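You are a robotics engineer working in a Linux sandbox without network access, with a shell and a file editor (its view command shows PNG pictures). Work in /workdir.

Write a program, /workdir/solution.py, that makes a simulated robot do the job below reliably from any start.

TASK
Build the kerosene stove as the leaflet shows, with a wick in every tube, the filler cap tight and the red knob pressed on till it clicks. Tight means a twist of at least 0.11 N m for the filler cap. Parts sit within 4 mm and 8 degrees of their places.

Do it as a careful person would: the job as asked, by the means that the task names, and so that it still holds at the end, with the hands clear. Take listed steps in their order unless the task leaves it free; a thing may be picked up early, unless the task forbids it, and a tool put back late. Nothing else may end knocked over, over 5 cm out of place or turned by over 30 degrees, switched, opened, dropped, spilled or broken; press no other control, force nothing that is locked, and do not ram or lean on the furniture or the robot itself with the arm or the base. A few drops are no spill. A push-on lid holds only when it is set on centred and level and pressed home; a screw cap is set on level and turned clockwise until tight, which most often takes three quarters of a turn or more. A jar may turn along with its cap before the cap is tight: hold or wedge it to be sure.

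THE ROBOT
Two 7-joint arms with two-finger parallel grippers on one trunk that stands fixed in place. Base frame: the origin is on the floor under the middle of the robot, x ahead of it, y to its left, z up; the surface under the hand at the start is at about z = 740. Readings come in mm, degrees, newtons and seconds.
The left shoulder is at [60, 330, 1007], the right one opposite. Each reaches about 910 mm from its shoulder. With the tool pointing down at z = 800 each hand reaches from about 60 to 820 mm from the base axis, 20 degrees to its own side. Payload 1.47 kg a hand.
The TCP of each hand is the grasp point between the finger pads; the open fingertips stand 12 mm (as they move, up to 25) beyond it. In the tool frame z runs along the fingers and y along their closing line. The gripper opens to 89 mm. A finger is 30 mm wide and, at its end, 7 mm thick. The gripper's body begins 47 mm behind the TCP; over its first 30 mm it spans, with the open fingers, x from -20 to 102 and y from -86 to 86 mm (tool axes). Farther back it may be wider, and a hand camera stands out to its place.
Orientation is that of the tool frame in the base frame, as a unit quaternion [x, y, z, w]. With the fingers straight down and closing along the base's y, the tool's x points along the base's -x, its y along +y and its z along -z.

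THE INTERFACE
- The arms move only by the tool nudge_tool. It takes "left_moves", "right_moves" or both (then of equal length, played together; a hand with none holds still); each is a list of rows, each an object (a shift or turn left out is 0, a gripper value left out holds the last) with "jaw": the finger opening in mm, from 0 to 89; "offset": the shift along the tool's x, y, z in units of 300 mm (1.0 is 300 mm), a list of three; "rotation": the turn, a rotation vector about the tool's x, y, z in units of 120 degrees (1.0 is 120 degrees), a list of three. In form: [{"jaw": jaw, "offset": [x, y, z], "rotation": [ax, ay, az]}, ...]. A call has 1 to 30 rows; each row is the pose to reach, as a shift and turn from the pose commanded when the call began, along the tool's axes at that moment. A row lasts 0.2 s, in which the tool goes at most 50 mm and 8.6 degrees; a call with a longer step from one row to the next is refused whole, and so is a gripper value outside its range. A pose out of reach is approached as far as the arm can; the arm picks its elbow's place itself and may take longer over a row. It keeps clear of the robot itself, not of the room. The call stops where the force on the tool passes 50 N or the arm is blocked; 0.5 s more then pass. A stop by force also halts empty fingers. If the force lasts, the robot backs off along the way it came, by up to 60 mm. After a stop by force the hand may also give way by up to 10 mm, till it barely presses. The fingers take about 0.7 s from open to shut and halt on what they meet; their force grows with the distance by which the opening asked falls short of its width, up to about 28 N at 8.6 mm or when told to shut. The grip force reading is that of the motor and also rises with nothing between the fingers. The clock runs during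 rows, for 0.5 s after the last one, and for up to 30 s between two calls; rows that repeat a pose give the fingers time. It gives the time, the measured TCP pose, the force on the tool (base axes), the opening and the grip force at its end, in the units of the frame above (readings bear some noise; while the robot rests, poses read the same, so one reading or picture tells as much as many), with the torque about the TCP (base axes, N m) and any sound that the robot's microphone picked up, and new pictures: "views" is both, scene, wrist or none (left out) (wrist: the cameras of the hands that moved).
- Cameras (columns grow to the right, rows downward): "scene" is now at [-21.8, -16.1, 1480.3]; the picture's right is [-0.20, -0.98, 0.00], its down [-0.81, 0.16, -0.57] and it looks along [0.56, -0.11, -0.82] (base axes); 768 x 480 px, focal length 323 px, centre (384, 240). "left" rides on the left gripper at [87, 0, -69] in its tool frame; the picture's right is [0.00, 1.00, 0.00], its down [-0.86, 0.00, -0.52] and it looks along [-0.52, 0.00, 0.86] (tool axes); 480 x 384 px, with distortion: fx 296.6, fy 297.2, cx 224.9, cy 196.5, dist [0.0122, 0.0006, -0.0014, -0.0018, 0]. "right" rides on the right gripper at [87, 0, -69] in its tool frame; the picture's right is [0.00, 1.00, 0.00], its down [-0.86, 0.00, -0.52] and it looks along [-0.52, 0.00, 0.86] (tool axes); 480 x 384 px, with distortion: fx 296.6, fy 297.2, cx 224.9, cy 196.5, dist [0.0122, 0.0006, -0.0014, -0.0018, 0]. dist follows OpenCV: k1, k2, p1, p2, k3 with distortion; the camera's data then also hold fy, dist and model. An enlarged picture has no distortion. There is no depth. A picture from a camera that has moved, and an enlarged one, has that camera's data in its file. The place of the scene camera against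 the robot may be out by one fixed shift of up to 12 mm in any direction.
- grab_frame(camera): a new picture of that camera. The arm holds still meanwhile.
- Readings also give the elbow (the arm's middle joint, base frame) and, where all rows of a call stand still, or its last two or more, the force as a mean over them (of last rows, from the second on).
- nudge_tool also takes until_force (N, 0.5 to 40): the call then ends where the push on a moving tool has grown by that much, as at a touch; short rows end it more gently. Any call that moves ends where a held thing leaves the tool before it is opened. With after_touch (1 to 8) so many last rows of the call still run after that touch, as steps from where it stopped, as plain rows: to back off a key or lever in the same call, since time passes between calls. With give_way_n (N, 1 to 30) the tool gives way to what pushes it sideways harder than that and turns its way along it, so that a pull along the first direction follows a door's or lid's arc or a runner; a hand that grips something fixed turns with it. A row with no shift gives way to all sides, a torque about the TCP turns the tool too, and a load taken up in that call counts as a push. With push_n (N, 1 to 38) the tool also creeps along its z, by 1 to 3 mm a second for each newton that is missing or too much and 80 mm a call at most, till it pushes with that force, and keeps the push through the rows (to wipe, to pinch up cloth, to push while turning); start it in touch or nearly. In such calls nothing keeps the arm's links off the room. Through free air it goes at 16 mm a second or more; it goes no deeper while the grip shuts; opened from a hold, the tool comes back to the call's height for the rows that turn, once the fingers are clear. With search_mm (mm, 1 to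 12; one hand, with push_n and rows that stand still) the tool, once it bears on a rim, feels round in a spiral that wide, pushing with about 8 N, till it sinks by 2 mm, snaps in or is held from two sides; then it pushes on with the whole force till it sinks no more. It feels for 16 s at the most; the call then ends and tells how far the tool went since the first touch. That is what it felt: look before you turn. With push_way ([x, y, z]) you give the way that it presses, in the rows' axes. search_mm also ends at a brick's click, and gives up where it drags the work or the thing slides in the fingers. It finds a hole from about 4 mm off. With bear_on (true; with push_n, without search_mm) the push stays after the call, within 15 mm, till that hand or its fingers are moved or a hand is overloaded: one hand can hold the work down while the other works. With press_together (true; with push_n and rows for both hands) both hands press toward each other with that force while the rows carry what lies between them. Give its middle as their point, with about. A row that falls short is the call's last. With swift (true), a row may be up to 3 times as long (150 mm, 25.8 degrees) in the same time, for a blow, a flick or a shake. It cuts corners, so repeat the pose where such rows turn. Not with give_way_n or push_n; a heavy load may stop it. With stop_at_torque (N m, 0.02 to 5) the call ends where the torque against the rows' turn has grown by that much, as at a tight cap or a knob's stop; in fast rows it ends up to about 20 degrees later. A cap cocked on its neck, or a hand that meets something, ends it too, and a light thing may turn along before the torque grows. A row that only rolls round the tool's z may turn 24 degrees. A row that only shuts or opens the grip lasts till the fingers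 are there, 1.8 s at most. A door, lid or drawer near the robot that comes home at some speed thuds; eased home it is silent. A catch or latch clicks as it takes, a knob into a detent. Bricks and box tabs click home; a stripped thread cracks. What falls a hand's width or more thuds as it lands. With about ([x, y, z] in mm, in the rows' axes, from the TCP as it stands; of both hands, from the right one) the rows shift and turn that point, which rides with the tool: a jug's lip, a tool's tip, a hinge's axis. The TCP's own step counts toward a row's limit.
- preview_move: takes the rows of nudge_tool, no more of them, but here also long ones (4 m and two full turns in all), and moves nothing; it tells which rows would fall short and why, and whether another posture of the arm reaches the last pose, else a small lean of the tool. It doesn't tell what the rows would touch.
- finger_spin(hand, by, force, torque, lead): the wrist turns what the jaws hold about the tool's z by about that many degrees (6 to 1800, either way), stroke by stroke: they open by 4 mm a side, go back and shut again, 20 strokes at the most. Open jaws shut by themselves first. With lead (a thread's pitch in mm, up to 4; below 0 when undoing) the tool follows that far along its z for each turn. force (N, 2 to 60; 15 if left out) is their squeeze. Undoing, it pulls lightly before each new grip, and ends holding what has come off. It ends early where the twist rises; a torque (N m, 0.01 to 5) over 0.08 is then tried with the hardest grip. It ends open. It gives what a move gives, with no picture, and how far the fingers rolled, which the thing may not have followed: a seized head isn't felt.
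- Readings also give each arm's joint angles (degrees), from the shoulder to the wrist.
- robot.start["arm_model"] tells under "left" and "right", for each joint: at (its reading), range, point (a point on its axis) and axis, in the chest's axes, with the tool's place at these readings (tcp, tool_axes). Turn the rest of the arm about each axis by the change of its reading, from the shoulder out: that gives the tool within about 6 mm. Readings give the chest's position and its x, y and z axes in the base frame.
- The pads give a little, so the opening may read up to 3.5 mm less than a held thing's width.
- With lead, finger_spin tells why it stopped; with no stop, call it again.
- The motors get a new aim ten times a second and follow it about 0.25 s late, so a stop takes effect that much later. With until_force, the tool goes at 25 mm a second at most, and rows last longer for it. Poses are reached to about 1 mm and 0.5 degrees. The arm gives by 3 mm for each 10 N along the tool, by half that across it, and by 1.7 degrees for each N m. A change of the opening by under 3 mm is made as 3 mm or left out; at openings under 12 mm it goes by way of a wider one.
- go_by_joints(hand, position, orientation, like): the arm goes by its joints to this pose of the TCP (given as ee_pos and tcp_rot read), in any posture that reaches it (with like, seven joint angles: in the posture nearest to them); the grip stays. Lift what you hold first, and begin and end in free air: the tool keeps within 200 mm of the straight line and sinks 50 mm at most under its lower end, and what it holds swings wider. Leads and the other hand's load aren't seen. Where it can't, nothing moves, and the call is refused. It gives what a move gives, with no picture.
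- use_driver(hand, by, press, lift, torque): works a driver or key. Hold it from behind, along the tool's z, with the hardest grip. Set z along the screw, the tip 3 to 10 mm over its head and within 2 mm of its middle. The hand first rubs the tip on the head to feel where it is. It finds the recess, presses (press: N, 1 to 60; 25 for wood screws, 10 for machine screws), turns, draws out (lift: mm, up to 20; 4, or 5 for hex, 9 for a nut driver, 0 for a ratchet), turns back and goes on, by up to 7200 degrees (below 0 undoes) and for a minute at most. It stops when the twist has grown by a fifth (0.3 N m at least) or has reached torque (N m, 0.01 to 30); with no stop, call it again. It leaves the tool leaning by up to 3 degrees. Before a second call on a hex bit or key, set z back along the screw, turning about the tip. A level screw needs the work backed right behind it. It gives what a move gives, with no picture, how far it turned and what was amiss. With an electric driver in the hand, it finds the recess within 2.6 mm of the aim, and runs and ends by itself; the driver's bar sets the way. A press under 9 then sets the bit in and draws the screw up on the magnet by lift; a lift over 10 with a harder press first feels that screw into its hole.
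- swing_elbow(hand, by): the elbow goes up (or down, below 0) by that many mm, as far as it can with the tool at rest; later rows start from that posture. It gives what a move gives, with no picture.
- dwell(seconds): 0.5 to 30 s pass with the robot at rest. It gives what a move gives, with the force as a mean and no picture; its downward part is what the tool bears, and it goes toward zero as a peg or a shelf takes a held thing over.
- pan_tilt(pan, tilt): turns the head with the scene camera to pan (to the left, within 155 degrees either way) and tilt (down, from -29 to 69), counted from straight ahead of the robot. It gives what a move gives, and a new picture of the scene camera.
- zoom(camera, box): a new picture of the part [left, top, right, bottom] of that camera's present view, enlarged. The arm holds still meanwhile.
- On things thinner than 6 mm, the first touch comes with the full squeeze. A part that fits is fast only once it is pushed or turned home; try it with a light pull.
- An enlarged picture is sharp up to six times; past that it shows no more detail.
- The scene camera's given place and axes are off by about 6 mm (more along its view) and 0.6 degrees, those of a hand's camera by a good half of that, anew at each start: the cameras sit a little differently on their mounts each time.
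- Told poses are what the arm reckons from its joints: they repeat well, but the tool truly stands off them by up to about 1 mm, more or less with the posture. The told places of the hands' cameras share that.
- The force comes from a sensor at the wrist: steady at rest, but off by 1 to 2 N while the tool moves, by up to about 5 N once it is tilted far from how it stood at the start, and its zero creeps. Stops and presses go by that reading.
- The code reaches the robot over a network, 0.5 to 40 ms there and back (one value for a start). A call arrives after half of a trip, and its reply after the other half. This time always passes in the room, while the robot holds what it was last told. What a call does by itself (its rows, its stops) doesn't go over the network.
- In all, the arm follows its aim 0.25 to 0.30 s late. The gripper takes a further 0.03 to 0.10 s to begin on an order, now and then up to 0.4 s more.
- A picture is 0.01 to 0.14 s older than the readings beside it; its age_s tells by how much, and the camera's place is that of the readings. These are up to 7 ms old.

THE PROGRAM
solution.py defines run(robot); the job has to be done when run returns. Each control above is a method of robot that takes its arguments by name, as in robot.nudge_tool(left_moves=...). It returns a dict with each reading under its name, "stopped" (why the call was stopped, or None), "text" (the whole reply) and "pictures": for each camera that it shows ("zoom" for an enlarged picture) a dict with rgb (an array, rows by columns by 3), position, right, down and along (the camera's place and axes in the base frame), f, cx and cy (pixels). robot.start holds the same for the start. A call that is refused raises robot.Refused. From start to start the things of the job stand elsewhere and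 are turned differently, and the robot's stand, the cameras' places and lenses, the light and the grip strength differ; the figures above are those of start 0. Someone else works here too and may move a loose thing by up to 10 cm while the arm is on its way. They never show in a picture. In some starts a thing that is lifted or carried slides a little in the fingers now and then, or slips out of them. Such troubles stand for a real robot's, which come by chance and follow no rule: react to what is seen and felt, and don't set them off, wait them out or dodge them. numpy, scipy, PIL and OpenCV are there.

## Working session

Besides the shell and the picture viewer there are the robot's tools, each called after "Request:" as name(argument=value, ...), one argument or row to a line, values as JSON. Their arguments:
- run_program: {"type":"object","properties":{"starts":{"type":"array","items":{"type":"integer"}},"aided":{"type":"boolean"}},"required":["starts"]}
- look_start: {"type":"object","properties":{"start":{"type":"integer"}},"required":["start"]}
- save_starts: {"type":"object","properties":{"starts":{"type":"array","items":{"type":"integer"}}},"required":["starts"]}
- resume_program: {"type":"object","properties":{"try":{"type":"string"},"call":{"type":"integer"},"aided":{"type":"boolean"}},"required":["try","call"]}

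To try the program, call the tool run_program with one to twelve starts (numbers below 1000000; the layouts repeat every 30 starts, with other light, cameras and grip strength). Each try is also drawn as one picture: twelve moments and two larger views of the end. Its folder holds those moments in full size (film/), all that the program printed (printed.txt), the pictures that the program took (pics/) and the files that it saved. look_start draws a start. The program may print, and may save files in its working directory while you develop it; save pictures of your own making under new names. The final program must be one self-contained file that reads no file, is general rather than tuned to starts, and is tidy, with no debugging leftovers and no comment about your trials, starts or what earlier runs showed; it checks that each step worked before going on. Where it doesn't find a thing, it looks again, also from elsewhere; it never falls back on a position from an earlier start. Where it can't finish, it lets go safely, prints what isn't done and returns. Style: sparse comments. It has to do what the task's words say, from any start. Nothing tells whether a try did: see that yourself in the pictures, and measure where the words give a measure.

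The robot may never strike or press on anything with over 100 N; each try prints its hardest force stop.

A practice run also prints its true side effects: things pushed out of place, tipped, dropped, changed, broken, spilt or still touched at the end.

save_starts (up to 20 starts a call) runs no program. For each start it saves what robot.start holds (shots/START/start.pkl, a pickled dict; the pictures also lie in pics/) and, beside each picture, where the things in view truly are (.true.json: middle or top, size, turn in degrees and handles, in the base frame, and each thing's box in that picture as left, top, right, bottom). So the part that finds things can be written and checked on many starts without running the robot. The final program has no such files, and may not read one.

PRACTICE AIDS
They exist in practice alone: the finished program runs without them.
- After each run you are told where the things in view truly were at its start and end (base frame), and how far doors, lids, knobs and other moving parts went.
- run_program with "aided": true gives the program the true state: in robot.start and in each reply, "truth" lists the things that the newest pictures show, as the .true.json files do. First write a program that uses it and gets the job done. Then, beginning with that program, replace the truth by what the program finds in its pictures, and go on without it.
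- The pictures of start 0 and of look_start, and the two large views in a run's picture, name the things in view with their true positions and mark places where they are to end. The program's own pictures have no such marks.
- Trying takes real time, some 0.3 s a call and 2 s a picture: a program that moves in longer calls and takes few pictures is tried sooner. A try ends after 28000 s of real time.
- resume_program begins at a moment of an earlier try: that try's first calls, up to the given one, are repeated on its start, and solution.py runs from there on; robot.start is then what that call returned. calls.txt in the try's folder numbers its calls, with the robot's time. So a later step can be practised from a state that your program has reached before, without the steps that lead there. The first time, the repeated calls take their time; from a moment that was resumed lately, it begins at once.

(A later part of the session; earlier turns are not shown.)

```bash
cd /workdir; cat src/60_build.py
```

```text
# ---------------------------------------------------------------- planning

ANGLES = np.arange(0, 360, 10)
STEEPEST = 62

# What pushes, as cost, roll, opening and offset of the hand: the back of the shut fingers, or the edge of one.
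FINGER_BACKS = [(0.4 * abs(x), roll, 0, x, 0) for roll in (90, -90) for x in (0, 13, -13)]
FINGER_EDGES = [(10, 90 - 90 * edge, opening, 11 * edge, finger * (opening / 2 + 6.5))
                for edge, finger, opening in itertools.product((1, -1), (1, -1), (27, 60))]
PUSH_LEANS = [(0, 0)] + [polar(amount, toward) for amount in (15, 30) for toward in range(0, 360, 90)]


def tight_cost(gap, slack, tool, least_gap=1):
    """How much a tool pose suffers from little room, little reach and its slant."""
    if gap < least_gap or slack < 3:
        return np.inf
    return 0.6 * max(0, 7 - gap) ** 2 + 0.25 * max(0, 45 - slack) + 0.175 * slant(tool)


def parting(grip):
    """The opening that lets go."""
    return max(12.0, grip.width + 7)


def withdrawn(kind, pose, grip, tool):
    """The tool drawn back from a grasp until the fingers are well clear of the part."""
    axis = pose[:3, 2] * np.sign(-pose[:3, 2] @ tool[:3, 2])
    way = axis if grip.offset or axis[2] > 0.9 else UP
    corners = carry(tool, [[x, 0, fingertip(grip.width)] for x in (-15.5, 15.5)])
    return shift(*way * ((carry(pose, kind.shape.cloud) @ way).max() - (corners @ way).min() + 22)) @ tool


@dataclass
class Plan:
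    """Take is the tool in the frame of the part at pose. A stopover is a goal on the table instead of the seat."""
    cost: float
    arm: Arm
    pose: np.ndarray
    grip: Grip
    take: np.ndarray
    opening: float
    put: np.ndarray
    stopover: bool


class Planner:
    """Chooses hands and grasps for one part among the things on the bench."""

    def __init__(self, bench, part):
        self.bench, self.part, self.kind = bench, part, part.kind
        self.least_gap, self.least_slack = (0, 3) if any(arm.load is part for arm in bench.arms) else (1, 13)
        self.obstacles = bench.obstacles(part)
        self.takings, self.puttings = {}, {}

    def taking(self, arm, pose, grip, take):
        """Cost and opening of a grasp."""
        tool, options = pose @ take, [(np.inf, 0)]
        if slant(tool) > STEEPEST or arm.slack(tool) < 3:
            return options[0]
        above = withdrawn(self.kind, pose, grip, tool)
        slack, floor = min(arm.slack(tool), arm.slack(above)), max(TABLE, self.kind.shape.lowest(pose))
        for spare, cost in (16, 0), (9, 5):
            opening = max(grip.width + spare, 12)
            cost += tight_cost(self.obstacles.gap(arm, tool, opening, floor), slack, tool)
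            if (cost < min(options)[0] and hand_distance(take, opening, self.kind.shape.cloud) > 1
                    and self.obstacles.gap(arm, above, opening) > 3):
                options.append((cost, opening))
        return min(options)

    def putting(self, arm, grip, seat, tool, stopover=False):
        """Cost of a tool pose at the seat, and how far above it the part has to be let go."""
        kind, options = self.kind, [(np.inf, 0)]
        hover = shift(z=45 if stopover else kind.hovers[0]) @ tool
        slack = min(arm.slack(tool), arm.slack(hover) + 10) if slant(tool) < STEEPEST else 0
        if slack < self.least_slack:
            return options[0]
        for rise in [0] if stopover else np.linspace(0, kind.guided - 2, 1 + int(kind.guided / 5)):
            gap = self.obstacles.gap(arm, shift(z=rise) @ tool, parting(grip))
            options.append((0.3 * rise + tight_cost(gap, slack, tool, self.least_gap), rise))
            if gap > 7:
                break
        cost, rise = min(options)
        if cost < np.inf and kind.radius < 20 and not stopover:
            eye = (hover @ self.bench.cameras[arm.name].mount)[:3, 3]
            foot = carry(seat, [kind.hovers[0] * UP])
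            end_on = kind.slender and norm(eye[:2] - foot[0, :2]) < 25
            cost += 12 * any(part.hides(foot, eye)[0] for part in self.bench.fitted) + 8 * end_on
        return cost, rise

    def grasps(self, pose, goal):
        """Grasps, each at all angles about the axis, that are not too steep at either end; the least steep first."""
        kind, grasps = self.kind, []
        either_end = [np.eye(4), kind.flip] if lean(pose) > 45 else [np.eye(4)]
        poses = [pose @ end for end in either_end[:1 + kind.reversible]]
        for pose, end, grip in itertools.product(poses, either_end[:1 + (kind.telltale is not None)], kind.grips):
            if 45 < lean(pose) < 135:
                end = end @ turn(z=np.angle((pose @ end)[2, :2] @ [1, 1j], deg=True))
            for tilt, side in itertools.product(grip.tilts, (1, -1) if grip.offset else (1,)):
                takes = [end @ turn(z=angle) @ grip.pose(tilt, side) for angle in ANGLES]
                slants = [min(slant(place @ take) for take in takes) for place in (pose, goal)]
                if max(slants) < STEEPEST:
                    grasps.append((grip.cost + 3 * (tilt < 0), 0.175 * sum(slants), pose, grip, takes))
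        return sorted(grasps, key=lambda grasp: grasp[0] + grasp[1])

    def plans(self, start, goal, stopover=False, wanted=2):
        """Ways to take the part from one pose to another, the best first."""
        plans = []
        for (base, least, pose, grip, takes), arm in itertools.product(self.grasps(start, goal), self.bench.arms):
            base += 0.02 * max(0, 150 - arm.side * pose[1, 3])
            if sum(plan.cost < base + least for plan in plans) >= wanted:
                continue
            key = arm, grip, (pose @ takes[0]).tobytes()
            if key not in self.takings:
                self.takings[key] = np.transpose([self.taking(arm, pose, grip, take) for take in takes])
            starts, openings = self.takings[key]
            if starts.min() == np.inf:
                continue
            key = arm, grip, (goal @ takes[0]).round(3).tobytes()
            if key not in self.puttings:
                self.puttings[key] = [self.putting(arm, grip, goal, goal @ take, stopover)[0] for take in takes]
            ends = self.puttings[key]
            here, there = (np.array([arm.winding(place @ take) for take in takes]) for place in (pose, goal))
            costs = (base + (starts + 0.01 * np.abs(here - arm.winding(arm.aim)))[:, None] + ends
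                     + 0.03 * np.abs(here[:, None] - there))
            if self.kind.period:
                costs[(ANGLES[:, None] - ANGLES) % self.kind.period > 0] = np.inf
            i, j = np.unravel_index(costs.argmin(), costs.shape)
            if costs[i, j] < np.inf:
                plans.append(Plan(costs[i, j], arm, pose, grip, takes[i], openings[i], goal @ takes[j], stopover))
        return sorted(plans, key=lambda plan: plan.cost)

    def stopovers(self, seat):
        """Ways to set the part down so that it can go on to the seat, or be stood up, or at least has more room."""
        kind, pose, others = self.kind, self.part.pose, []
        rests = [kind.rest()]
        if kind.may_lie and lean(pose) > 45:
            rests += [kind.rest(90, angle) for angle in range(0, 360, 45)]
        if kind.tumbles and lean(pose) > 130:
            rests.append(kind.rest(180))
        for spot in self.bench.clearings(self.part):
            plans = []
            for rest in rests:
                there = shift(*spot) @ rest
                for plan in self.plans(pose, there, True, 1)[:1]:
                    others.append((plan, spot, there))
                    for onward in self.plans(there, seat, False, 1)[:1]:
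                        plans.append(replace(plan, cost=plan.cost + onward.cost))
            yield from sorted(plans, key=lambda plan: plan.cost)
        others.sort(key=lambda other: other[0].cost)
        for plan, spot, there in others:
            upright = shift(*spot) @ rests[0]
            if lean(there) > 45 and self.plans(upright, seat, False, 1) and self.plans(there, upright, True, 1):
                yield plan
        yield from (plan for plan, spot, _ in others if norm(spot[:2] - self.part.middle[:2]) > 60)

    def choose(self, seat, shun):
        """The best plan that the arm can follow; after failures the first few come last."""
        plans = self.plans(self.part.pose, seat, False, 2 + shun)[:8]
        for plan in itertools.chain(plans[shun:], plans[:shun], self.stopovers(seat)):
            log(f'plan {self.kind.name} cost {plan.cost:.1f} {plan.arm.name} slant {slant(plan.pose @ plan.take):.0f} {slant(plan.put):.0f} wind {plan.arm.winding(plan.pose @ plan.take):.0f} {plan.arm.winding(plan.put):.0f} open {plan.opening:.0f} level {plan.grip.level} stopover {plan.stopover} cpu {time.process_time():.0f}')  #DEV
            tool = plan.pose @ plan.take
            self.bench.ready(plan.arm, tool, plan.put)
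            hover = shift(z=45 if plan.stopover else self.kind.hovers[0]) @ plan.put
            way = self.bench.way(plan.arm, withdrawn(self.kind, plan.pose, plan.grip, tool), plan.opening)
            if way and plan.arm.can_follow(*way, tool, hover, plan.put):
                return plan
        return None

    def pushers(self, pose, angle, faces):
        """Cost, arm, pose and opening of a hand behind the part, to push it toward that angle."""
        cloud, way, pushers = self.part.cloud, np.r_[polar(1, angle), 0], []
        middle = carry(pose, self.kind.height / 2 * UP)
        rear = shift(*(middle - way * ((middle - cloud) @ way).max())[:2], self.kind.shape.lowest(pose))
        for (x, y), face, behind, height in itertools.product(PUSH_LEANS, faces, (20, 10), (4, 7, 11)):
            cost, roll, opening, *spot = face
            tool = (rear @ shift(*height * UP - behind * way) @ turn(z=angle + roll) @ turn(x=x) @ tool_down(0, y)
                    @ shift(*spot, -fingertip(opening)))
            soon = hand_distance(shift(*behind * way) @ tool, opening, cloud)
            if hand_distance(tool, opening, cloud) > 2:
                cost += height + 0.2 * slant(tool) + 2 * max(soon + 4, 0) * bool(opening)
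                pushers += [(cost + 15 * arm.crosses(tool), arm, tool, opening) for arm in self.bench.arms]
        return pushers

    def lanes(self):
        """The poses and directions in which a lying rod might slide out between two holders."""
        part = self.part
        holders = [thing.pose[:3, 3] for thing in self.bench.fixtures if thing.shape is self.kind.holder]
        for a, b in itertools.permutations(holders, 2):
            across, off = (b - a) / norm(b - a), (part.middle - (a + b) / 2) * [1, 1, 0]
            if norm(b - a) < 50 and norm(off) < 22 and abs(off @ across) < 12 and abs(part.pose[:3, 2] @ across) < 0.75:
                angle = np.degrees(np.arctan2(across[0], -across[1]))
                yield shift(*(a + b) / 2 + off - across * (off @ across)) @ self.kind.rest(90, angle), angle

    def room(self, pose):
        """How free the part would lie, and how deep it would reach into something."""
        things, boards = self.obstacles.rooms(self.kind, pose)
        room = min(things[3], max(things[0] - 15, things[-1]), 75) + 1.5 * min(boards[3:].min(), 18)
        return room, max(0, -things.min(), -boards.min() - 5.5)

    def shove(self, pose, angle, faces):
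        """Each hand's push toward that angle that frees the part most, as a pusher and its shift."""
        floor, farthest = self.kind.shape.lowest(pose), max(20, self.bench.outside(self.part.middle) + 5)
        pushers, (now, overlap), options = self.pushers(pose, angle, faces), self.room(pose), []
        for length in range(0, 190, 10):
            step, pushed = shift(*polar(length, angle)), shift(*polar(max(length - 10, 0), angle))
            end, (room, clash) = carry(pushed, self.part.middle), self.room(pushed @ pose)
            beyond = self.bench.outside(end) - farthest
            if clash > overlap + 2 or beyond > 50:
                break
            pushers = [(cost, arm, tool, opening) for cost, arm, tool, opening in pushers
                       if min(arm.slack(step @ tool), arm.slack(shift(z=70) @ step @ tool)) > 10
                       and self.obstacles.gap(arm, step @ tool, opening, floor) > (1.2 if opening else 2.5)]
            if room > now + 8 and (beyond <= 0 or self.bench.on_bare_table(end)):
                options += [(cost + 0.1 * length + 0.5 * max(beyond, 0) - room, *pusher, step)
                            for cost, *pusher in pushers]
        return {option[1]: option for option in sorted(options, key=lambda option: -option[0])}.values()

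    def shoves(self):
        """The ways to push the part free, the best first."""
        pose, lying = self.part.pose, lean(self.part.pose) > 45
        lengthwise = np.angle(pose[:2, 2] @ [1, 1j], deg=True)
        ways = [(pose, lengthwise + angle, FINGER_BACKS) for angle in range(0, 360, 90 if lying else 45)]
        if lying and self.kind.slender:
            ways += [(*lane, FINGER_EDGES) for lane in [(pose, lengthwise), (pose, lengthwise + 180), *self.lanes()]]
        return sorted((shove for way in ways for shove in self.shove(*way)), key=lambda shove: shove[0])


# ---------------------------------------------------------------- assembling

STEPS = ('red knob', 'filler cap', 'wick', 'inner sleeve', 'flame spreader', 'outer sleeve', 'heat shield', 'leg',
         'pot ring')
CAP_GRIP = Grip(30, 0, 11)
CAP_ON, CAP_TIGHT = 67, 61.5
PECKS = ([(0, 0)] + [polar(1.3, angle) for angle in (0, 180, 60, 240, 120, 300)]
         + [polar(2.4, angle + half) for angle in (0, 30, 150, 60, 120, 90) for half in (0, 180)])
LEAD = 4.0
TWIST = 0.18


def held_fit(kind, arm, views, others):
    """A held part may have slid down in the fingers. It turns in them if it hangs by a wall or has met something;
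    otherwise a swing counts only where the views show it beyond doubt."""
    axes, spin = shift(*carry(arm.pose, 17 * UP)) @ turn(z=heading(arm.pose)), 2 * bool(kind.period)
    taken, last = arm.pose @ arm.taken, arm.pose @ arm.hold
    close, wide = (([3, 2, 2.5, 2.5, 2, spin], [5, 3, 5, 5, 6, 2 * spin]) if arm.grip.offset
                   else ([2.2, 1.5, 1.0, 0.5, 0.8, 0], [3, 1.5, 4, 1, 6, 0]))
    loose = bool(arm.grip.offset or arm.felt or isinstance(arm.grip, FlankGrip) or lean(inverse(taken) @ last) > 5)
    starts = [(shift(z=-slid) @ taken, close) for slid in range(0, 21, 5)] + [(last, close), (last, wide)] * loose
    fits = [Fit(kind.shape, start, axes, doubt, views, others).search().refine() for start, doubt in starts]

    def worth(fit):
        change = inverse(axes) @ fit.pose @ inverse(taken) @ axes
        odd = 0.007 * (np.r_[change[:3, 3], turn_of(change)] / np.maximum(wide if loose else close, 0.5)) ** 2
        if change[2, 3] < 0:
            odd[2] = min(odd[2], 0.13 if kind.slender else 0.06)
        unfelt = min(0.02 * abs(arm.pose[2, 3] - fit.pose[2, 3] - arm.felt), 0.2) if arm.felt else 0
        return fit.quality() - odd.sum() - unfelt
< truncated lines 260-419 >
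...name}')

    def shove(self, planner):
        """Pushes a part out of a tight place and looks where it has got to; tells whether there was a way."""
        bench, part, shoves = self.bench, planner.part, planner.shoves()
        first = self.stuck % max(len(shoves), 1)
        for _, arm, tool, opening, step in shoves[first:] + shoves[:first]:
            bench.ready(arm, tool, step @ tool)
            way = bench.way(arm, shift(z=70) @ tool, opening)
            if way and arm.can_follow(*way, tool, step @ tool):
                break
        else:
            return False
        log('shove', part.kind.name, part.middle, arm.name, 'slant %.0f' % slant(tool), 'way', step[:2, 3], 'open', opening, len(shoves))  #DEV
        bench.travel(arm, shift(z=70) @ tool, opening)
        any(arm.feel(shift(z=height) @ tool, speed) for height, speed in ((5, 5), (-2.5, 1.5)))
        start = arm.pose
        if start[2, 3] < tool[2, 3] + 4:
            arm.feel(shift(z=0.3) @ step @ arm.aim, 4)
        moved = (arm.pose - start)[:3, 3]
        arm.move(shift(*70 * UP - 0.1 * moved) @ arm.aim, speed=10)
        bench.loose.remove(part)
        bench.survey([part.kind], part.middle + moved)
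        self.shoved += 1
        self.stuck = self.stuck + 1 if any(norm(other.middle - part.middle) < 12 for other in bench.loose) else 0
        return True

    def reach_for(self, arm, above, tool, sink):
        """Lowers the open fingers, a little aside if they graze something; tells whether they got there."""
        obstacles, aside = self.bench.obstacles(), np.eye(4)
        for attempt in range(3):
            arm.move(aside @ above, speed=15 if attempt else 45, rest=0)
            if not arm.feel(shift(z=-sink) @ aside @ tool, 5):
                break
            if norm((arm.pose - aside @ tool)[:3, 3]) < 3.5:
                arm.play([shift(z=0.5) @ arm.aim] * 2)
                break
            dodges = [shift(*polar(1.7, angle)) for angle in range(0, 360, 45)]
            aside = aside @ max(dodges, key=lambda dodge: obstacles.gap(arm, dodge @ arm.pose, arm.width))
            log('   dodge', aside[:2, 3])  #DEV
        else:
            return False
        if attempt:
            arm.feel(inverse(aside) @ arm.aim, 1.5)
        return True

    def pick_up(self, part, plan):
        arm, grip, kind, tool = plan.arm, plan.grip, part.kind, part.pose @ plan.take
        above = withdrawn(kind, part.pose, grip, tool)
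        shallow = kind.shape is RING or isinstance(grip, FlankGrip) and kind.slender
        if not self.reach_for(arm, above, tool, 3 * shallow):
            arm.move(above, speed=15)
            raise Trouble(f'the fingers met something on the way to the {kind.name}')
        if abs(arm.jaws(0) - grip.width) > 2.7:
            arm.jaws(plan.opening)
            arm.move(above, speed=15)
            raise Trouble(f'the fingers missed the {kind.name}')
        self.bench.loose.remove(part)
        arm.load, arm.grip, arm.felt = part, grip, None
        arm.hold = arm.taken = inverse(arm.aim) @ part.pose
        lift = part.pose[:3, 2] * (kind.holder.cloud[:, 2].max() + 22) if part.in_holder else 45 * UP
        part.in_holder = False
        arm.move(shift(*lift) @ arm.aim, speed=15, rest=0)

    def set_down(self, arm, tool):
        """Sets the held part on the table, with the tool about at that pose."""
        self.bench.travel(arm, shift(z=45) @ tool)
        if not arm.feel(shift(z=5) @ tool, 5) and not arm.feel(shift(z=-25) @ tool, 2):
            raise Trouble(f'the {arm.load.kind.name} finds no ground')
        part = self.let_go(arm)
        part.pose, part.stray, part.examined = part.flat(), True, False

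    def put_aside(self, arm):
        part, tools = arm.load, []
        part.pose = arm.aim @ arm.hold
        planner, rest = Planner(self.bench, part), shift(*-part.middle[:2]) @ part.flat()
        for spot in self.bench.clearings(part):
            poses = [shift(*spot - part.shape.lowest(rest) * UP) @ turn(z=angle) @ rest for angle in ANGLES]
            costs = [planner.putting(arm, arm.grip, pose, pose @ inverse(arm.hold), True)[0] for pose in poses]
            if min(costs) < np.inf:
                tools.append(poses[np.argmin(costs)] @ inverse(arm.hold))
                if self.bench.way(arm, shift(z=45) @ tools[-1]):
                    return self.set_down(arm, tools[-1])
        if not tools:
            raise Trouble(f'there is no place to put the {part.kind.name} aside')
        self.set_down(arm, tools[0])

    def let_go(self, arm):
        part, grip = arm.load, arm.grip
        part.pose = arm.pose @ arm.hold
        arm.load = None
        self.bench.loose.append(part)
        arm.jaws(parting(grip))
        arm.move(withdrawn(part.kind, part.pose, grip, arm.aim), speed=15)
        return part

    # -- fitting

    def measure_load(self, arm, seat):
        """Finds how the part lies in the fingers, in the same pictures as the tank."""
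        part, pose = arm.load, arm.pose @ arm.hold
        point = (carry(pose, part.kind.height * UP) + seat[:3, 3]) / 2
        views = self.bench.sight(arm, point, max(65 + 0.7 * part.kind.radius, 15 + point[2] - seat[2, 3]))
        fit = held_fit(part.kind, arm, views, self.bench.around(point, part))
        note_fit('held', fit, pose)  #DEV
        if fit.quality() < 0.3:
            raise Trouble(f'the {part.kind.name} is not as it was taken')
        arm.hold = inverse(arm.pose) @ fit.pose

    def line_up(self, arm, seat, hover):
        """Brings the held part over its seat, which is given in the tank's frame.
        Where the pictures keep disagreeing, a part held by its middle counts as it was taken."""
        tank = self.bench.tank
        for _ in range(4):
            self.measure_load(arm, tank.pose @ seat)
            goal = shift(z=hover) @ tank.pose @ seat @ inverse(arm.hold)
            miss = inverse(arm.pose @ arm.hold) @ goal @ arm.hold
            arm.move(goal, speed=10)
            if norm(miss[:3, 3]) < 3 and norm(turn_of(miss)) < 4:
                return
        if arm.grip.offset:
            raise Trouble(f'the {arm.load.kind.name} does not line up')
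        arm.hold = arm.taken
        arm.move(shift(z=hover + 15) @ tank.pose @ seat @ inverse(arm.hold), speed=10)

    def best_spin(self, arm, seat):
        """The seat turned so that the hand has most room, and how far above it the part has to be let go."""
        planner, options = Planner(self.bench, arm.load), []
        for spin in range(0, 360, planner.kind.period or 5):
            pose = self.bench.tank.pose @ seat @ turn(z=spin)
            tool = pose @ inverse(arm.hold)
            cost, rise = planner.putting(arm, arm.grip, pose, tool)
            options.append((cost + 0.03 * abs(arm.winding(tool) - arm.winding(arm.aim)), rise, spin))
        cost, rise, spin = min(options)
        log(f'spin cost {cost:.1f} rise {rise} spin {spin}')  #DEV
        if cost == np.inf:
            raise Trouble(f'the {planner.kind.name} cannot be set down as it is held')
        return seat @ turn(z=spin), rise

    def deliver(self, arm, seat):
        """Sets the held part on its seat; gives that seat as the part is turned."""
        bench, kind = self.bench, arm.load.kind

        def tool(height):
            return shift(z=height) @ bench.tank.pose @ seat @ inverse(arm.hold)

        for _ in range(3):
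            hold = arm.hold
            seat, rise = self.best_spin(arm, seat)
            bench.travel(arm, tool(kind.hovers[0]))
            self.line_up(arm, seat, kind.hovers[0])
            slid = inverse(hold) @ arm.hold
            if norm(slid[:3, 3]) < 5 and norm(turn_of(slid)) < 5:
                break
        for attempt in range(3):
            for hover in kind.hovers[1:]:
                if arm.feel(tool(hover), 5):
                    break
                self.line_up(arm, seat, hover)
            else:
                if self.lower(arm, tool(0), rise, PECKS[:(1, 7, 19, 19)[attempt + (kind.radius < 30)]]):
                    return seat
            arm.move(shift(z=tool(kind.hovers[0])[2, 3] - arm.aim[2, 3]) @ arm.aim, speed=10)
            self.line_up(arm, seat, kind.hovers[0])
        raise Trouble(f'the {kind.name} does not go onto its seat')

    def lower(self, arm, tool, rise, pecks):
        """Lowers the held part into its guide, a little aside whenever it meets the rim; tells whether it is in."""
        kind = arm.load.kind
        stages = (kind.entry + 4, 5), (max(kind.entry - 4, rise), 1.2), (rise - 1.0 * (not rise), 3)
        for i, peck in enumerate(pecks):
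            aside = shift(*carry(turn(z=heading(tool)), [*peck, 0])) @ tool
            if i:
                arm.move(shift(z=tool[2, 3] + stages[0][0] - arm.aim[2, 3]) @ arm.aim, speed=5, rest=0)
            any(arm.feel(shift(z=height) @ aside, speed) for height, speed in stages)
            height = arm.pose[2, 3] - tool[2, 3]
            log(f'lowered to {height:.1f} peck {i} off', (arm.pose - aside)[:2, 3])  #DEV
            slid, inside = (arm.pose @ (arm.taken - arm.hold))[2, 3], max(kind.guided, kind.entry - 7)
            if height <= min(inside, max(rise + 3, inside - slid)):
                return True
            arm.felt = tool[2, 3] - (tool @ arm.hold)[2, 3] + height - kind.entry
            if abs(height - kind.entry) > 4:
                break
        return False

    def sits(self, pose, seat):
        miss = inverse(self.bench.tank.pose @ seat) @ pose
        return norm(miss[:2, 3]) < 4 and -9 < miss[2, 3] < 4 and lean(miss) < 6

    def seen_seated(self, part, seat, views):
        """Tells whether the views show a part on a seat, and notes how it sits."""
        pose, spin = self.bench.tank.pose @ seat, 1.5 * bool(part.kind.period)
        near, far = (Fit(part.shape, pose, pose, doubt, views, self.bench.around(pose[:3, 3], part)).search().refine()
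                     for doubt in ([1.2, 1.2, 1, 0.7, 0.7, spin], [1.5, 1.5, 6, 2, 2, spin]))
        fit, least = (far, 0.45) if far.quality() > near.quality() + 0.05 else (near, 0.3)
        log(f'  near {near.quality():.2f} far {far.quality():.2f}')  #DEV
        note_fit('seated', fit, pose)  #DEV
        part.pose = fit.pose
        return fit.quality() > least and self.sits(fit.pose, seat)

    def check_seated(self, arm, part, seat):
        """Looks whether a part sits as it should, in doubt from all sides."""
        bench, radius = self.bench, 65 + 0.7 * part.kind.radius
        part.pose = bench.tank.pose @ seat
        if not self.seen_seated(part, seat, bench.sight(arm, part.middle, radius)):
            if not self.seen_seated(part, seat, bench.look_round(part.middle, radius)):
                raise Trouble(f'the {part.kind.name} does not sit in its place')

    def press_home(self, arm):
        start, zero = arm.aim, min(arm.read('ft_force')[2], 4)
        for depth in np.arange(2, 27, 2.0):
            arm.play([shift(z=-depth) @ start] * 2)
            self.clicked = any(sound in arm.reply['text'] for sound in ('snap', 'click'))
            if self.clicked or arm.read('ft_force')[2] - zero > 32:
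                break
        arm.play([shift(z=0.5) @ arm.pose] * 2)
        if not self.clicked:
            raise Trouble('the red knob does not click')

    # -- the filler cap

    def screw_stroke(self, neck):
        """The arm, the first tool pose and the length of the best stroke at the cap."""
        obstacles, best = self.bench.obstacles(self.part), (0, None, None, 0)
        for tilt, arm in itertools.product(CAP_GRIP.tilts, self.bench.arms):
            tools = [neck @ turn(z=-angle) @ CAP_GRIP.pose(tilt) for angle in ANGLES]
            free = [min(arm.slack(tool), arm.slack(shift(z=45) @ tool)) > 8
                    and obstacles.gap(arm, shift(z=-3) @ tool, CAP_GRIP.width + 10) > 2.5 for tool in tools] * 2
            for i, tool in enumerate(tools):
                steps = min((free[i:] + [False]).index(False) - 1, 15)
                worth = (10 * steps * (1 - abs(tilt) / 120) - 0.05 * norm(arm.aim[:3, 3] - neck[:3, 3])
                         - 0.02 * abs(arm.winding(tool) - 180 - 5 * steps) + 100)
                if steps > 1 and worth > best[0]:
                    best = worth, arm, tool, 10 * steps
        if not best[1]:
            raise Trouble('no hand can turn the filler cap')
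        return best[1:]

    def stroke(self, arm, start, length, axis):
        """Turns the cap clockwise by that much at most; tells whether it bears the twist."""
        def at(angle, sink):
            return shift(*axis[:2], -sink) @ turn(z=-angle) @ shift(*-axis[:2]) @ start

        def twist():
            return (arm.read('ft_torque') + np.cross((arm.pose[:3, 3] - axis) / 1000, arm.read('ft_force')))[2]

        zero, angle = twist(), 0
        if abs(arm.jaws(0) - CAP_GRIP.width) > 2.7:
            raise Trouble('the fingers missed the filler cap')
        while angle < length - 2:
            angles = np.linspace(angle, length, int((length - angle) / 7.5) + 2)[1:]
            stop = arm.play([at(a, 1.2 + LEAD * a / 360) for a in angles], stop_at_torque=0.09)
            if not stop:
                break
            angle = max(angle, (heading(start) - heading(arm.pose) + 20) % 360 - 20)
            sink = start[2, 3] - arm.pose[2, 3]
            for _ in range(8):
                angle += 1.5
                arm.play([at(angle, sink)] * 3)
                log(f'   twist {twist() - zero:.3f}')  #DEV
                if twist() - zero > TWIST:
                    return True
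        return False

    def tighten(self, cap):
        bench, seat = self.bench, self.seats(cap.kind)[0]
        arm, start, length = self.screw_stroke(bench.tank.pose @ seat)
        log('stroke', arm.name, slant(start), arm.winding(start), length)  #DEV
        bench.ready(arm)
        bench.travel(arm, shift(z=45) @ start, 40)
        start = inverse(bench.tank.pose) @ start
        bench.sight(arm, cap.middle, 80)
        start, axis = bench.tank.pose @ start, (bench.tank.pose @ seat)[:3, 3]
        arm.move(shift(z=45) @ start)
        if arm.feel(start, 5):
            raise Trouble('the fingers met something on the way to the filler cap')
        for _ in range(int(1500 / length) + 1):
            try:
                if self.stroke(arm, start, length, axis):
                    break
            finally:
                arm.jaws(40)
            arm.move(start)
        else:
            raise Trouble('the filler cap does not get tight')
        arm.move(shift(z=45) @ arm.aim, speed=15)
        self.check_seated(arm, cap, shift(z=CAP_TIGHT - CAP_ON) @ seat)

    def robot_time(self):  #DEV
        return max(a.reply['time'] for a in self.bench.arms)  #DEV


def run(robot):
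    builder = Builder(robot)
    try:
        builder.build()
    except Exception as trouble:
        log(__import__('traceback').format_exc())  #DEV
        print(f'Stopping: {trouble}.')
    builder.finish()
```

```bash
cd /workdir; ls runs | tail -14; for d in runs/051_*; do grep -n -B7 -A2 "peck [1-9]" $d/log.txt | head -60 | sed "s|^|$(basename $d) |"; done | cut -c1-220 | head -150
```

```text
050_start124
050_start125
050_start126
050_start127
051_start258
051_start259
051_start260
051_start261
051_start262
051_start263
051_start264
051_start265
051_start266
051_start267
051_start258 162-    play5 t 207.8 l [503.4, -6.4, 852.2] y-92 l1 F [0.0, 0.2, -0.2] Tz 0.01 w 30.8 q [19, 25, 20, 104, -11, 52, 133] b52 e [ 0.5  0.4 -0.4] 
051_start258 163-    play5 t 209.4 l [503.5, -6.9, 841.0] y-92 l1 F [0.1, -0.2, 0.0] Tz 0.02 w 30.8 q [19, 26, 20, 104, -12, 51, 133] b51 e [ 0.6 -0.1 -0.6] 
051_start258 164-    play9 t 211.0 l [503.7, -6.6, 837.5] y-92 l1 F [0.2, -0.6, -0.1] Tz 0.01 w 30.8 q [19, 26, 19, 105, -12, 50, 133] b50 e [0.8 0.2 3.9] ["stopped in row 5 (left hand): the force on the tool changed by 
051_start258 165-lowered to 3.9 peck 0 off [0.75 0.23]
051_start258 166-    play3 t 212.1 l [503.5, -6.4, 841.7] y-92 l1 F [0.1, -0.5, 0.0] Tz 0.0 w 30.8 q [19, 26, 19, 104, -11, 51, 133] b51 e [-0.2  0.2  0.1] 
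051_start258 167-    play3 t 213.3 l [502.6, -7.4, 841.7] y-91 l1 F [-0.2, -0.2, -0.1] Tz 0.02 w 30.8 q [20, 26, 19, 105, -12, 50, 134] b50 e [-0.3  0.7  0.1] 
051_start258 168-    play9 t 215.7 l [502.8, -7.5, 833.9] y-91 l1 F [0.2, -0.2, -0.2] Tz 0.01 w 30.8 q [20, 26, 19, 105, -12, 49, 134] b49 e [-0.1  0.6  0.3] ["stopped in row 9 (left hand): the force on the tool changed 
051_start258 169:lowered to 0.3 peck 1 off [-0.11  0.63]
051_start258 170-    play3 t 217.0 l [502.8, -7.5, 833.9] y-91 l1 F [0.3, -0.5, 0.3] Tz 0.02 w 36.8 q [20, 26, 19, 105, -12, 49, 134] b49 e [0. 0. 0.] 
051_start258 171-    play7 t 219.0 l [502.8, -7.5, 869.6] y-91 l1 F [0.0, 0.1, 0.1] Tz 0.02 w 36.8 q [19, 23, 20, 103, -10, 54, 133] b54 e [0.1 0.2 0.1] 
051_start258 --
051_start258 367-    play9 t 465.2 l [477.0, 112.4, 894.6] y138 l23 F [-1.1, -0.9, 2.5] Tz 0.03 w 9.6 q [26, 21, 4, 98, -7, 81, -8] b80 e [ 0.3 -0.2  1.5] 
051_start258 368-    play10 t 466.3 l [476.7, 112.4, 893.8] y138 l23 F [0.1, -0.5, 0.5] Tz 0.03 w 9.6 q [26, 22, 4, 98, -7, 81, -8] b80 e [ 0.  -0.2 21.9] ["stopped in row 3 (left hand): the force on the tool changed by 
051_start258 369-lowered to 26.7 peck 0 off [ 0.02 -0.23]
051_start258 370-    play4 t 467.6 l [477.4, 112.9, 901.2] y138 l23 F [0.8, -0.4, 0.4] Tz 0.04 w 9.6 q [26, 21, 4, 98, -7, 82, -8] b81 e [0.7 0.5 0.1] 
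051_start258 371-    play3 t 468.8 l [476.0, 114.1, 901.3] y138 l23 F [1.3, -0.5, 0.4] Tz 0.05 w 9.6 q [26, 21, 4, 98, -6, 82, -8] b81 e [0.3 0.6 0.2] 
051_start258 372-    play9 t 471.1 l [475.7, 113.7, 893.0] y138 l22 F [0.7, -2.2, -0.3] Tz 0.05 w 9.6 q [26, 21, 4, 100, -6, 80, -8] b79 e [-0.   0.2 -0.1] 
051_start258 373-    play10 t 473.7 l [476.0, 113.2, 872.4] y138 l22 F [0.4, -0.8, 0.1] Tz 0.04 w 9.6 q [26, 22, 4, 101, -7, 77, -8] b76 e [ 0.3 -0.3  0.5] 
051_start258 374:lowered to 5.3 peck 1 off [ 0.29 -0.29]
051_start258 375-    play3 t 475.0 l [476.1, 113.5, 872.4] y138 l22 F [0.5, -0.3, 0.3] Tz 0.03 w 16.8 q [26, 22, 4, 101, -7, 77, -8] b76 e [0.4 0.  0.5] 
051_start258 376-    play8 t 477.2 l [475.9, 113.8, 919.1] y138 l22 F [0.7, -0.1, 0.4] Tz 0.04 w 16.8 q [26, 19, 4, 97, -6, 84, -8] b82 e [0.5 0.1 0.2] 
051_start259 249-    play5 t 333.7 l [575.3, 5.6, 896.4] y170 l1 F [0.4, 0.3, -0.7] Tz 0.02 w 10.1 q [22, 30, 12, 87, -7, 61, 27] b62 e [-0.3 -0.5 -0.1] 
051_start259 250-    play9 t 335.9 l [575.3, 5.6, 891.4] y170 l1 F [-0.1, 0.6, -0.4] Tz 0.01 w 10.1 q [22, 30, 12, 88, -7, 61, 27] b61 e [-0.3 -0.5  2.9] ["stopped in row 9 (left hand): the force on the tool changed by a
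051_start259 251-lowered to 28.9 peck 0 off [-0.32 -0.47]
051_start259 252-    play4 t 337.3 l [575.2, 5.5, 897.0] y170 l1 F [-0.1, 0.3, -0.8] Tz 0.0 w 10.1 q [22, 30, 12, 87, -7, 61, 27] b62 e [-0.1 -0.1  0.5] 
051_start259 253-    play3 t 338.4 l [574.3, 5.7, 896.9] y170 l1 F [0.3, 0.5, -0.6] Tz 0.02 w 10.1 q [22, 30, 12, 88, -7, 61, 27] b62 e [-0.  -0.6  0.4] 
051_start259 254-    play9 t 340.8 l [574.7, 6.2, 888.8] y170 l1 F [-0.4, 0.6, -0.7] Tz 0.01 w 10.1 q [22, 30, 12, 88, -7, 60, 27] b61 e [ 0.4 -0.1  0.3] 
051_start259 255-    play8 t 343.0 l [574.4, 6.1, 871.9] y170 l1 F [0.2, 0.4, -0.4] Tz 0.02 w 10.1 q [22, 31, 12, 90, -7, 58, 27] b58 e [ 0.1 -0.2 -0.1] 
051_start259 256:lowered to 9.4 peck 1 off [ 0.06 -0.19]
051_start259 257-    play3 t 344.4 l [574.4, 6.1, 871.9] y170 l1 F [0.3, 0.5, -0.5] Tz 0.01 w 16.8 q [22, 31, 12, 90, -7, 58, 27] b58 e [ 0.1 -0.2 -0.1] 
051_start259 258-    play8 t 346.5 l [574.4, 6.2, 919.3] y170 l1 F [0.6, 0.0, -0.6] Tz 0.02 w 16.8 q [22, 29, 12, 86, -7, 64, 26] b65 e [ 0.  -0.1  0.3] 
051_start259 --
051_start259 317-    play5 t 402.1 l [565.2, -21.6, 896.7] y70 l0 F [-0.1, 0.6, -0.7] Tz 0.01 w 10.1 q [22, 33, 16, 84, -9, 64, -69] b64 e [ 0.8 -0.6 -0.5] 
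051_start259 318-    play9 t 404.4 l [565.3, -20.9, 891.4] y70 l0 F [0.0, 1.1, -1.0] Tz 0.01 w 10.1 q [22, 33, 16, 84, -9, 63, -69] b63 e [0.9 0.1 2.2] ["stopped in row 9 (left hand): the force on the tool changed by as 
051_start259 319-lowered to 28.2 peck 0 off [0.89 0.09]
051_start259 320-    play4 t 405.8 l [565.1, -21.3, 897.4] y70 l0 F [0.2, 0.6, -0.9] Tz 0.01 w 10.1 q [22, 32, 16, 84, -9, 64, -69] b64 e [-0.2 -0.4  0.2] 
051_start259 321-    play3 t 406.9 l [565.3, -20.3, 897.6] y70 l0 F [0.0, 0.4, -0.9] Tz 0.01 w 10.1 q [22, 32, 16, 84, -9, 64, -69] b64 e [ 0.4 -0.5  0.4] 
051_start259 322-    play9 t 409.3 l [565.2, -20.3, 890.1] y70 l0 F [0.0, 1.5, 0.3] Tz 0.01 w 10.1 q [22, 33, 16, 85, -9, 63, -69] b63 e [ 0.3 -0.5  0.9] 
051_start259 323-    play8 t 411.5 l [564.9, -20.4, 873.0] y70 l0 F [0.1, 0.5, -0.7] Tz 0.02 w 10.1 q [22, 34, 16, 86, -10, 61, -68] b60 e [ 0.  -0.6  0.3] 
051_start259 324:lowered to 9.8 peck 1 off [ 0.05 -0.63]
051_start259 325-    play3 t 412.8 l [564.9, -20.5, 873.1] y70 l0 F [0.2, 0.3, -0.8] Tz 0.03 w 16.8 q [22, 34, 16, 86, -10, 61, -68] b61 e [ 0.  -0.7  0.4] 
051_start259 326-    play8 t 415.0 l [564.9, -19.9, 920.3] y70 l0 F [0.5, 0.4, -0.4] Tz 0.01 w 16.8 q [22, 31, 16, 82, -9, 67, -69] b67 e [-0.1 -0.2  0.9] 
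051_start259 --
051_start259 358-    play9 t 446.4 l [546.3, 50.1, 889.9] y135 l0 F [-0.5, 0.6, -0.1] Tz 0.01 w 10.1 q [16, 22, 14, 101, -6, 56, -10] b56 e [-0.3  0.4  0.6] 
051_start259 359-    play8 t 447.5 l [546.3, 50.2, 889.9] y135 l0 F [-0.8, 0.7, -0.3] Tz 0.0 w 10.1 q [16, 22, 14, 102, -6, 56, -10] b56 e [-0.3  0.5 17.1] ["stopped in row 3 (left hand): the force on the tool changed by
051_start259 360-lowered to 26.6 peck 0 off [-0.29  0.53]
051_start259 361-    play4 t 448.9 l [546.8, 49.9, 897.0] y135 l1 F [0.4, 0.6, -1.2] Tz 0.0 w 10.1 q [16, 21, 14, 101, -5, 57, -10] b57 e [ 0.5 -0.3 -0.3] 
051_start259 362-    play3 t 450.0 l [545.9, 49.9, 896.9] y135 l0 F [0.5, 0.4, -0.6] Tz 0.01 w 10.1 q [16, 21, 14, 101, -5, 57, -10] b57 e [ 0.2 -0.7 -0.4] 
051_start259 363-    play9 t 452.4 l [545.8, 50.4, 889.0] y135 l0 F [0.6, 0.4, -0.8] Tz 0.01 w 10.1 q [16, 22, 14, 102, -6, 56, -10] b56 e [ 0.1 -0.2 -0.3] 
051_start259 364-    play8 t 454.6 l [545.8, 50.0, 871.9] y135 l0 F [0.0, 0.4, -0.5] Tz 0.01 w 10.1 q [16, 23, 14, 103, -6, 54, -10] b54 e [ 0.1 -0.6 -0.9] 
051_start259 365:lowered to 8.6 peck 1 off [ 0.14 -0.59]
051_start259 366-    play3 t 455.9 l [545.8, 50.2, 872.6] y135 l0 F [0.1, 0.3, -0.5] Tz 0.01 w 16.4 q [16, 23, 14, 103, -6, 54, -10] b54 e [ 0.1 -0.4 -0.2] 
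051_start259 367-    play8 t 458.1 l [546.4, 50.7, 918.3] y135 l0 F [0.9, 0.5, -0.5] Tz 0.01 w 16.4 q [16, 20, 15, 99, -5, 60, -11] b61 e [0.7 0.1 0.2] 
051_start259 --
051_start259 556-    play5 t 659.4 l [487.3, 9.1, 896.9] y90 l1 F [0.2, 0.4, -1.1] Tz 0.02 w 10.1 q [21, 16, 16, 108, -4, 55, -49] b55 e [ 0.2 -0.8 -0.9] 
051_start259 557-    play9 t 661.5 l [487.2, 9.8, 892.4] y90 l1 F [-0.3, 0.9, -1.0] Tz 0.03 w 10.1 q [21, 16, 16, 109, -5, 54, -49] b54 e [ 0.1 -0.1  2.6] ["stopped in row 8 (left hand): the force on the tool changed by 
051_start259 558-lowered to 28.6 peck 0 off [ 0.12 -0.07]
051_start259 559-    play4 t 662.8 l [487.0, 9.5, 898.5] y90 l1 F [-0.1, 0.5, -1.3] Tz 0.0 w 10.1 q [21, 16, 16, 108, -4, 55, -49] b55 e [-0.2 -0.3  0.7] 
051_start259 560-    play3 t 664.0 l [487.4, 10.8, 898.0] y90 l1 F [-0.1, 0.4, -1.4] Tz 0.01 w 10.1 q [21, 16, 16, 108, -4, 55, -49] b56 e [ 0.3 -0.4  0.2] 
051_start259 561-    play9 t 666.4 l [487.3, 10.7, 890.5] y90 l1 F [0.0, 1.7, -0.2] Tz 0.02 w 10.1 q [21, 17, 16, 108, -4, 54, -49] b55 e [ 0.2 -0.5  0.7] 
051_start259 562-    play10 t 669.0 l [487.0, 11.0, 868.8] y90 l1 F [0.2, 0.6, -0.9] Tz 0.01 w 10.1 q [21, 18, 15, 110, -5, 51, -49] b51 e [-0.1 -0.2  0.2] 
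051_start259 563:lowered to 5.0 peck 1 off [-0.07 -0.17]
051_start259 564-    play3 t 670.3 l [487.0, 11.0, 868.8] y90 l1 F [0.2, 0.7, -0.8] Tz 0.0 w 16.4 q [21, 18, 15, 110, -5, 51, -49] b51 e [-0.1 -0.2  0.2] 
051_start259 565-    play8 t 672.5 l [488.3, 10.8, 915.3] y90 l1 F [0.1, 0.4, -1.1] Tz 0.01 w 16.4 q [21, 15, 16, 106, -4, 58, -50] b58 e [ 1.  -0.3  0.6] 
051_start260 473-    play5 t 579.4 l [400.9, 108.2, 910.2] y5 l12 F [-0.2, 0.6, 0.4] Tz 0.01 w 9.9 q [17, -1, 12, 126, 8, 63, -149] b63 e [ 0.7  0.  -0.7] 
051_start260 474-    play5 t 581.0 l [400.8, 108.3, 899.0] y5 l12 F [0.2, 1.1, 0.4] Tz 0.02 w 9.9 q [17, 0, 12, 127, 7, 62, -149] b61 e [ 0.6  0.1 -0.9] 
051_start260 475-    play9 t 583.0 l [400.7, 108.5, 893.8] y5 l12 F [-0.5, 1.0, 0.5] Tz 0.02 w 9.9 q [17, 0, 12, 128, 7, 61, -149] b60 e [0.5 0.3 1.9] ["stopped in row 8 (left hand): the force on the tool changed by as m
051_start260 476-lowered to 27.9 peck 0 off [0.48 0.31]
051_start260 477-    play4 t 584.4 l [401.6, 108.8, 900.7] y5 l12 F [-0.1, 0.7, 0.4] Tz 0.01 w 9.9 q [17, 0, 12, 127, 7, 62, -149] b61 e [0.9 0.3 0.8] 
051_start260 478-    play3 t 585.5 l [401.7, 107.6, 900.6] y5 l11 F [-0.3, 0.7, 0.4] Tz 0.01 w 9.9 q [17, 0, 12, 127, 7, 62, -148] b62 e [ 0.2 -0.7  0.7] 
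051_start260 479-    play9 t 587.8 l [401.1, 108.0, 894.6] y5 l11 F [-0.5, 1.2, 0.6] Tz 0.01 w 9.9 q [17, 0, 12, 127, 7, 61, -149] b61 e [-0.4 -0.3  2.7] ["stopped in row 9 (left hand): the force on the tool changed by a
051_start260 480:lowered to 28.7 peck 1 off [-0.41 -0.31]
051_start260 481-    play4 t 589.1 l [401.0, 107.9, 900.2] y5 l11 F [0.0, 0.9, 0.3] Tz 0.01 w 9.9 q [17, 0, 12, 127, 7, 62, -149] b62 e [-0.1 -0.1  0.3] 
051_start260 482-    play3 t 590.3 l [399.5, 107.9, 900.1] y5 l11 F [0.1, 1.0, 0.3] Tz 0.02 w 9.9 q [17, 0, 12, 127, 7, 62, -148] b62 e [ 0.6 -0.2  0.2] 
051_start260 483-    play9 t 592.6 l [399.4, 107.9, 891.5] y5 l11 F [0.0, 0.6, 0.5] Tz 0.0 w 9.9 q [17, 0, 12, 128, 7, 61, -149] b60 e [ 0.5 -0.2 -0.4] 
051_start260 484-    play10 t 595.2 l [399.2, 107.8, 870.3] y5 l11 F [-0.1, 1.0, 0.5] Tz 0.02 w 9.9 q [17, 2, 12, 129, 7, 57, -149] b57 e [ 0.3 -0.3 -0.3] 
051_start260 485:lowered to 4.4 peck 2 off [ 0.28 -0.27]
051_start260 486-    play3 t 596.7 l [399.3, 107.8, 870.3] y5 l12 F [-0.2, 1.0, 0.6] Tz 0.03 w 16.7 q [17, 2, 12, 129, 7, 58, -149] b57 e [ 0.4 -0.3 -0.3] 
051_start260 487-    play8 t 598.9 l [399.5, 107.6, 916.6] y5 l12 F [0.0, 0.7, 0.4] Tz 0.01 w 16.7 q [17, -1, 12, 125, 7, 65, -149] b65 e [ 0.7 -0.3  0.1] 
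051_start261 466-    play5 t 554.9 l [454.9, -72.2, 908.4] y-5 l1 F [-0.4, -0.1, -0.2] Tz 0.0 w 9.9 q [37, 20, 9, 100, -4, 58, -136] b59 e [ 1.  -0.2  0.8] 
051_start261 467-    play5 t 556.5 l [455.4, -72.7, 897.5] y-5 l1 F [-0.7, -0.4, -0.1] Tz 0.01 w 9.9 q [37, 21, 9, 101, -4, 57, -136] b57 e [ 1.5 -0.7  0.9] 
051_start261 468-    play9 t 558.8 l [454.3, -72.4, 891.4] y-5 l1 F [-1.1, 0.2, 0.0] Tz 0.01 w 9.9 q [37, 21, 9, 101, -4, 56, -136] b56 e [ 0.4 -0.4  2.8] ["stopped in row 9 (left hand): the force on the tool changed by 
051_start261 469-lowered to 28.8 peck 0 off [ 0.37 -0.4 ]
051_start261 470-    play4 t 560.1 l [454.6, -72.3, 896.4] y-5 l1 F [-0.4, -0.2, -0.5] Tz 0.0 w 9.9 q [37, 21, 9, 101, -4, 57, -136] b57 e [ 0.3  0.1 -0.2] 
051_start261 471-    play3 t 561.3 l [455.5, -72.4, 896.1] y-5 l1 F [-0.6, -0.4, -0.7] Tz 0.0 w 9.9 q [37, 21, 9, 101, -4, 57, -136] b57 e [ 0.3 -0.3 -0.5] 
051_start261 472-    play9 t 563.1 l [455.6, -72.4, 893.3] y-5 l1 F [-0.5, -0.4, 0.3] Tz 0.0 w 9.9 q [37, 21, 9, 101, -4, 56, -136] b57 e [ 0.4 -0.3  4.7] ["stopped in row 7 (left hand): the force on the tool changed by 
051_start261 473:lowered to 30.7 peck 1 off [ 0.38 -0.28]
051_start261 474-    play3 t 564.2 l [455.5, -72.5, 896.4] y-5 l1 F [-0.5, -0.1, -0.4] Tz 0.0 w 9.9 q [37, 21, 9, 101, -4, 57, -136] b57 e [-0.1 -0.1 -0.2] 
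051_start261 475-    play3 t 565.4 l [452.2, -71.7, 896.5] y-5 l1 F [-0.7, -0.4, -0.3] Tz 0.0 w 9.9 q [37, 21, 9, 102, -4, 56, -136] b57 e [-0.4  0.2 -0.1] 
051_start261 476-    play9 t 567.7 l [452.5, -71.6, 888.6] y-5 l1 F [-0.8, -0.2, -0.3] Tz 0.0 w 9.9 q [37, 21, 9, 102, -4, 55, -136] b56 e [-0.1  0.3  0. ] 
051_start261 477-    play8 t 569.9 l [452.6, -71.7, 872.0] y-5 l1 F [-0.4, -0.2, -0.1] Tz 0.01 w 9.9 q [37, 22, 9, 103, -5, 53, -136] b53 e [-0.   0.2 -0.1] 
051_start261 478:lowered to 9.4 peck 2 off [-0.04  0.17]
051_start261 479-    play3 t 571.2 l [452.6, -71.7, 872.0] y-5 l1 F [-0.4, 0.1, -0.3] Tz 0.01 w 16.3 q [37, 22, 9, 103, -5, 53, -136] b53 e [-0.   0.2 -0.1] 
051_start261 480-    play8 t 573.4 l [452.3, -71.9, 918.8] y-5 l1 F [-0.6, -0.6, -0.1] Tz 0.0 w 16.7 q [36, 19, 10, 100, -4, 60, -136] b60 e [-0.4 -0.1 -0.3] 
051_start262 170-    play5 t 263.5 r [418.2, 43.5, 839.4] y157 l53 F [-0.5, 0.5, 0.6] Tz -0.01 w 27.6 q [25, 30, 44, 118, -80, 76, 139] b19 e [ 0.6  0.6 -0.5] 
051_start262 171-    play9 t 265.7 r [417.8, 43.3, 834.2] y157 l53 F [-0.7, 0.4, 0.4] Tz -0.03 w 27.6 q [25, 31, 44, 118, -81, 76, 140] b18 e [0.2 0.4 2.3] ["stopped in row 8 (right hand): the force on the tool changed b
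051_start262 172-lowered to 9.3 peck 0 off [0.18 0.38]
051_start262 173-    play4 t 267.1 r [418.5, 43.2, 839.9] y157 l53 F [-0.4, 0.5, 0.1] Tz -0.01 w 27.6 q [25, 30, 44, 118, -80, 76, 139] b19 e [ 0.7 -0.1 -0. ] 
051_start262 174-    play3 t 268.2 r [417.3, 43.0, 839.8] y157 l53 F [-0.3, 0.4, 0.2] Tz -0.01 w 27.6 q [25, 30, 44, 118, -80, 76, 139] b19 e [ 0.9 -0.4 -0.1] 
051_start262 175-    play9 t 270.6 r [417.8, 42.9, 832.0] y157 l53 F [-0.5, 0.4, 0.3] Tz 0.0 w 27.6 q [25, 31, 43, 118, -81, 76, 140] b18 e [ 1.4 -0.5  0.1] 
051_start262 176-    play5 t 272.3 r [417.5, 43.4, 826.5] y157 l53 F [-0.6, 0.5, 1.4] Tz 0.01 w 27.6 q [26, 32, 43, 118, -81, 76, 141] b18 e [ 1.1 -0.   2.6] ["stopped in row 5 (right hand): the force on the tool changed
051_start262 177:lowered to 1.6 peck 1 off [ 1.08 -0.03]
051_start262 178-    play2 t 273.3 r [417.5, 43.5, 826.3] y157 l53 F [-1.1, -0.7, 5.0] Tz -0.02 w 27.6 q [26, 32, 43, 118, -81, 77, 141] b18 e [0.  0.1 1.8] 
051_start262 179-    play2 t 274.2 r [417.5, 43.7, 826.2] y157 l53 F [-2.2, -2.3, 9.0] Tz -0.05 w 27.6 q [26, 32, 43, 118, -81, 77, 141] b18 e [0.  0.3 3.7] 
051_start264 274-    play9 t 370.9 l [530.4, -102.3, 891.1] y-145 l1 F [-0.9, 1.7, 2.1] Tz 0.0 w 10.1 q [20, 41, 31, 76, -21, 68, 89] b66 e [0.7 0.  0.3] 
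051_start264 275-    play8 t 372.1 l [530.0, -102.5, 891.2] y-145 l0 F [-0.5, 0.1, 1.0] Tz 0.0 w 10.1 q [20, 41, 31, 76, -21, 68, 89] b66 e [ 0.3 -0.2 16.9] ["stopped in row 3 (left hand): the force on the tool changed b
051_start264 276-lowered to 26.4 peck 0 off [ 0.26 -0.19]
051_start264 277-    play4 t 373.5 l [529.5, -103.1, 898.4] y-145 l1 F [-0.7, -0.6, 0.2] Tz 0.01 w 10.1 q [21, 41, 31, 75, -21, 69, 89] b67 e [-0.5 -0.6 -0.4] 
051_start264 278-    play3 t 374.6 l [528.7, -103.7, 898.7] y-145 l1 F [-0.4, -0.6, 0.7] Tz 0.01 w 10.1 q [21, 40, 31, 75, -21, 69, 89] b67 e [ 0.  -0.6 -0.1] 
051_start264 279-    play9 t 377.0 l [529.1, -102.7, 891.3] y-145 l0 F [1.0, 1.7, 2.8] Tz 0.0 w 10.1 q [21, 41, 31, 76, -21, 68, 89] b66 e [0.4 0.4 0.5] 
051_start264 280-    play8 t 379.1 l [529.2, -102.4, 874.8] y-145 l0 F [1.6, 2.2, 2.3] Tz -0.01 w 10.1 q [21, 42, 30, 77, -22, 66, 89] b64 e [0.5 0.7 0.5] 
051_start264 281:lowered to 10.0 peck 1 off [0.52 0.66]
051_start264 282-    play3 t 380.4 l [529.0, -103.4, 874.1] y-145 l0 F [-0.8, -0.1, 0.8] Tz 0.01 w 16.8 q [21, 42, 31, 77, -21, 66, 89] b63 e [ 0.3 -0.3 -0.2] 
051_start264 283-    play8 t 382.6 l [528.2, -104.0, 918.8] y-145 l0 F [-0.6, -0.4, 0.6] Tz 0.01 w 16.8 q [21, 39, 31, 74, -20, 71, 88] b70 e [-0.4 -0.8 -0.8] 
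```

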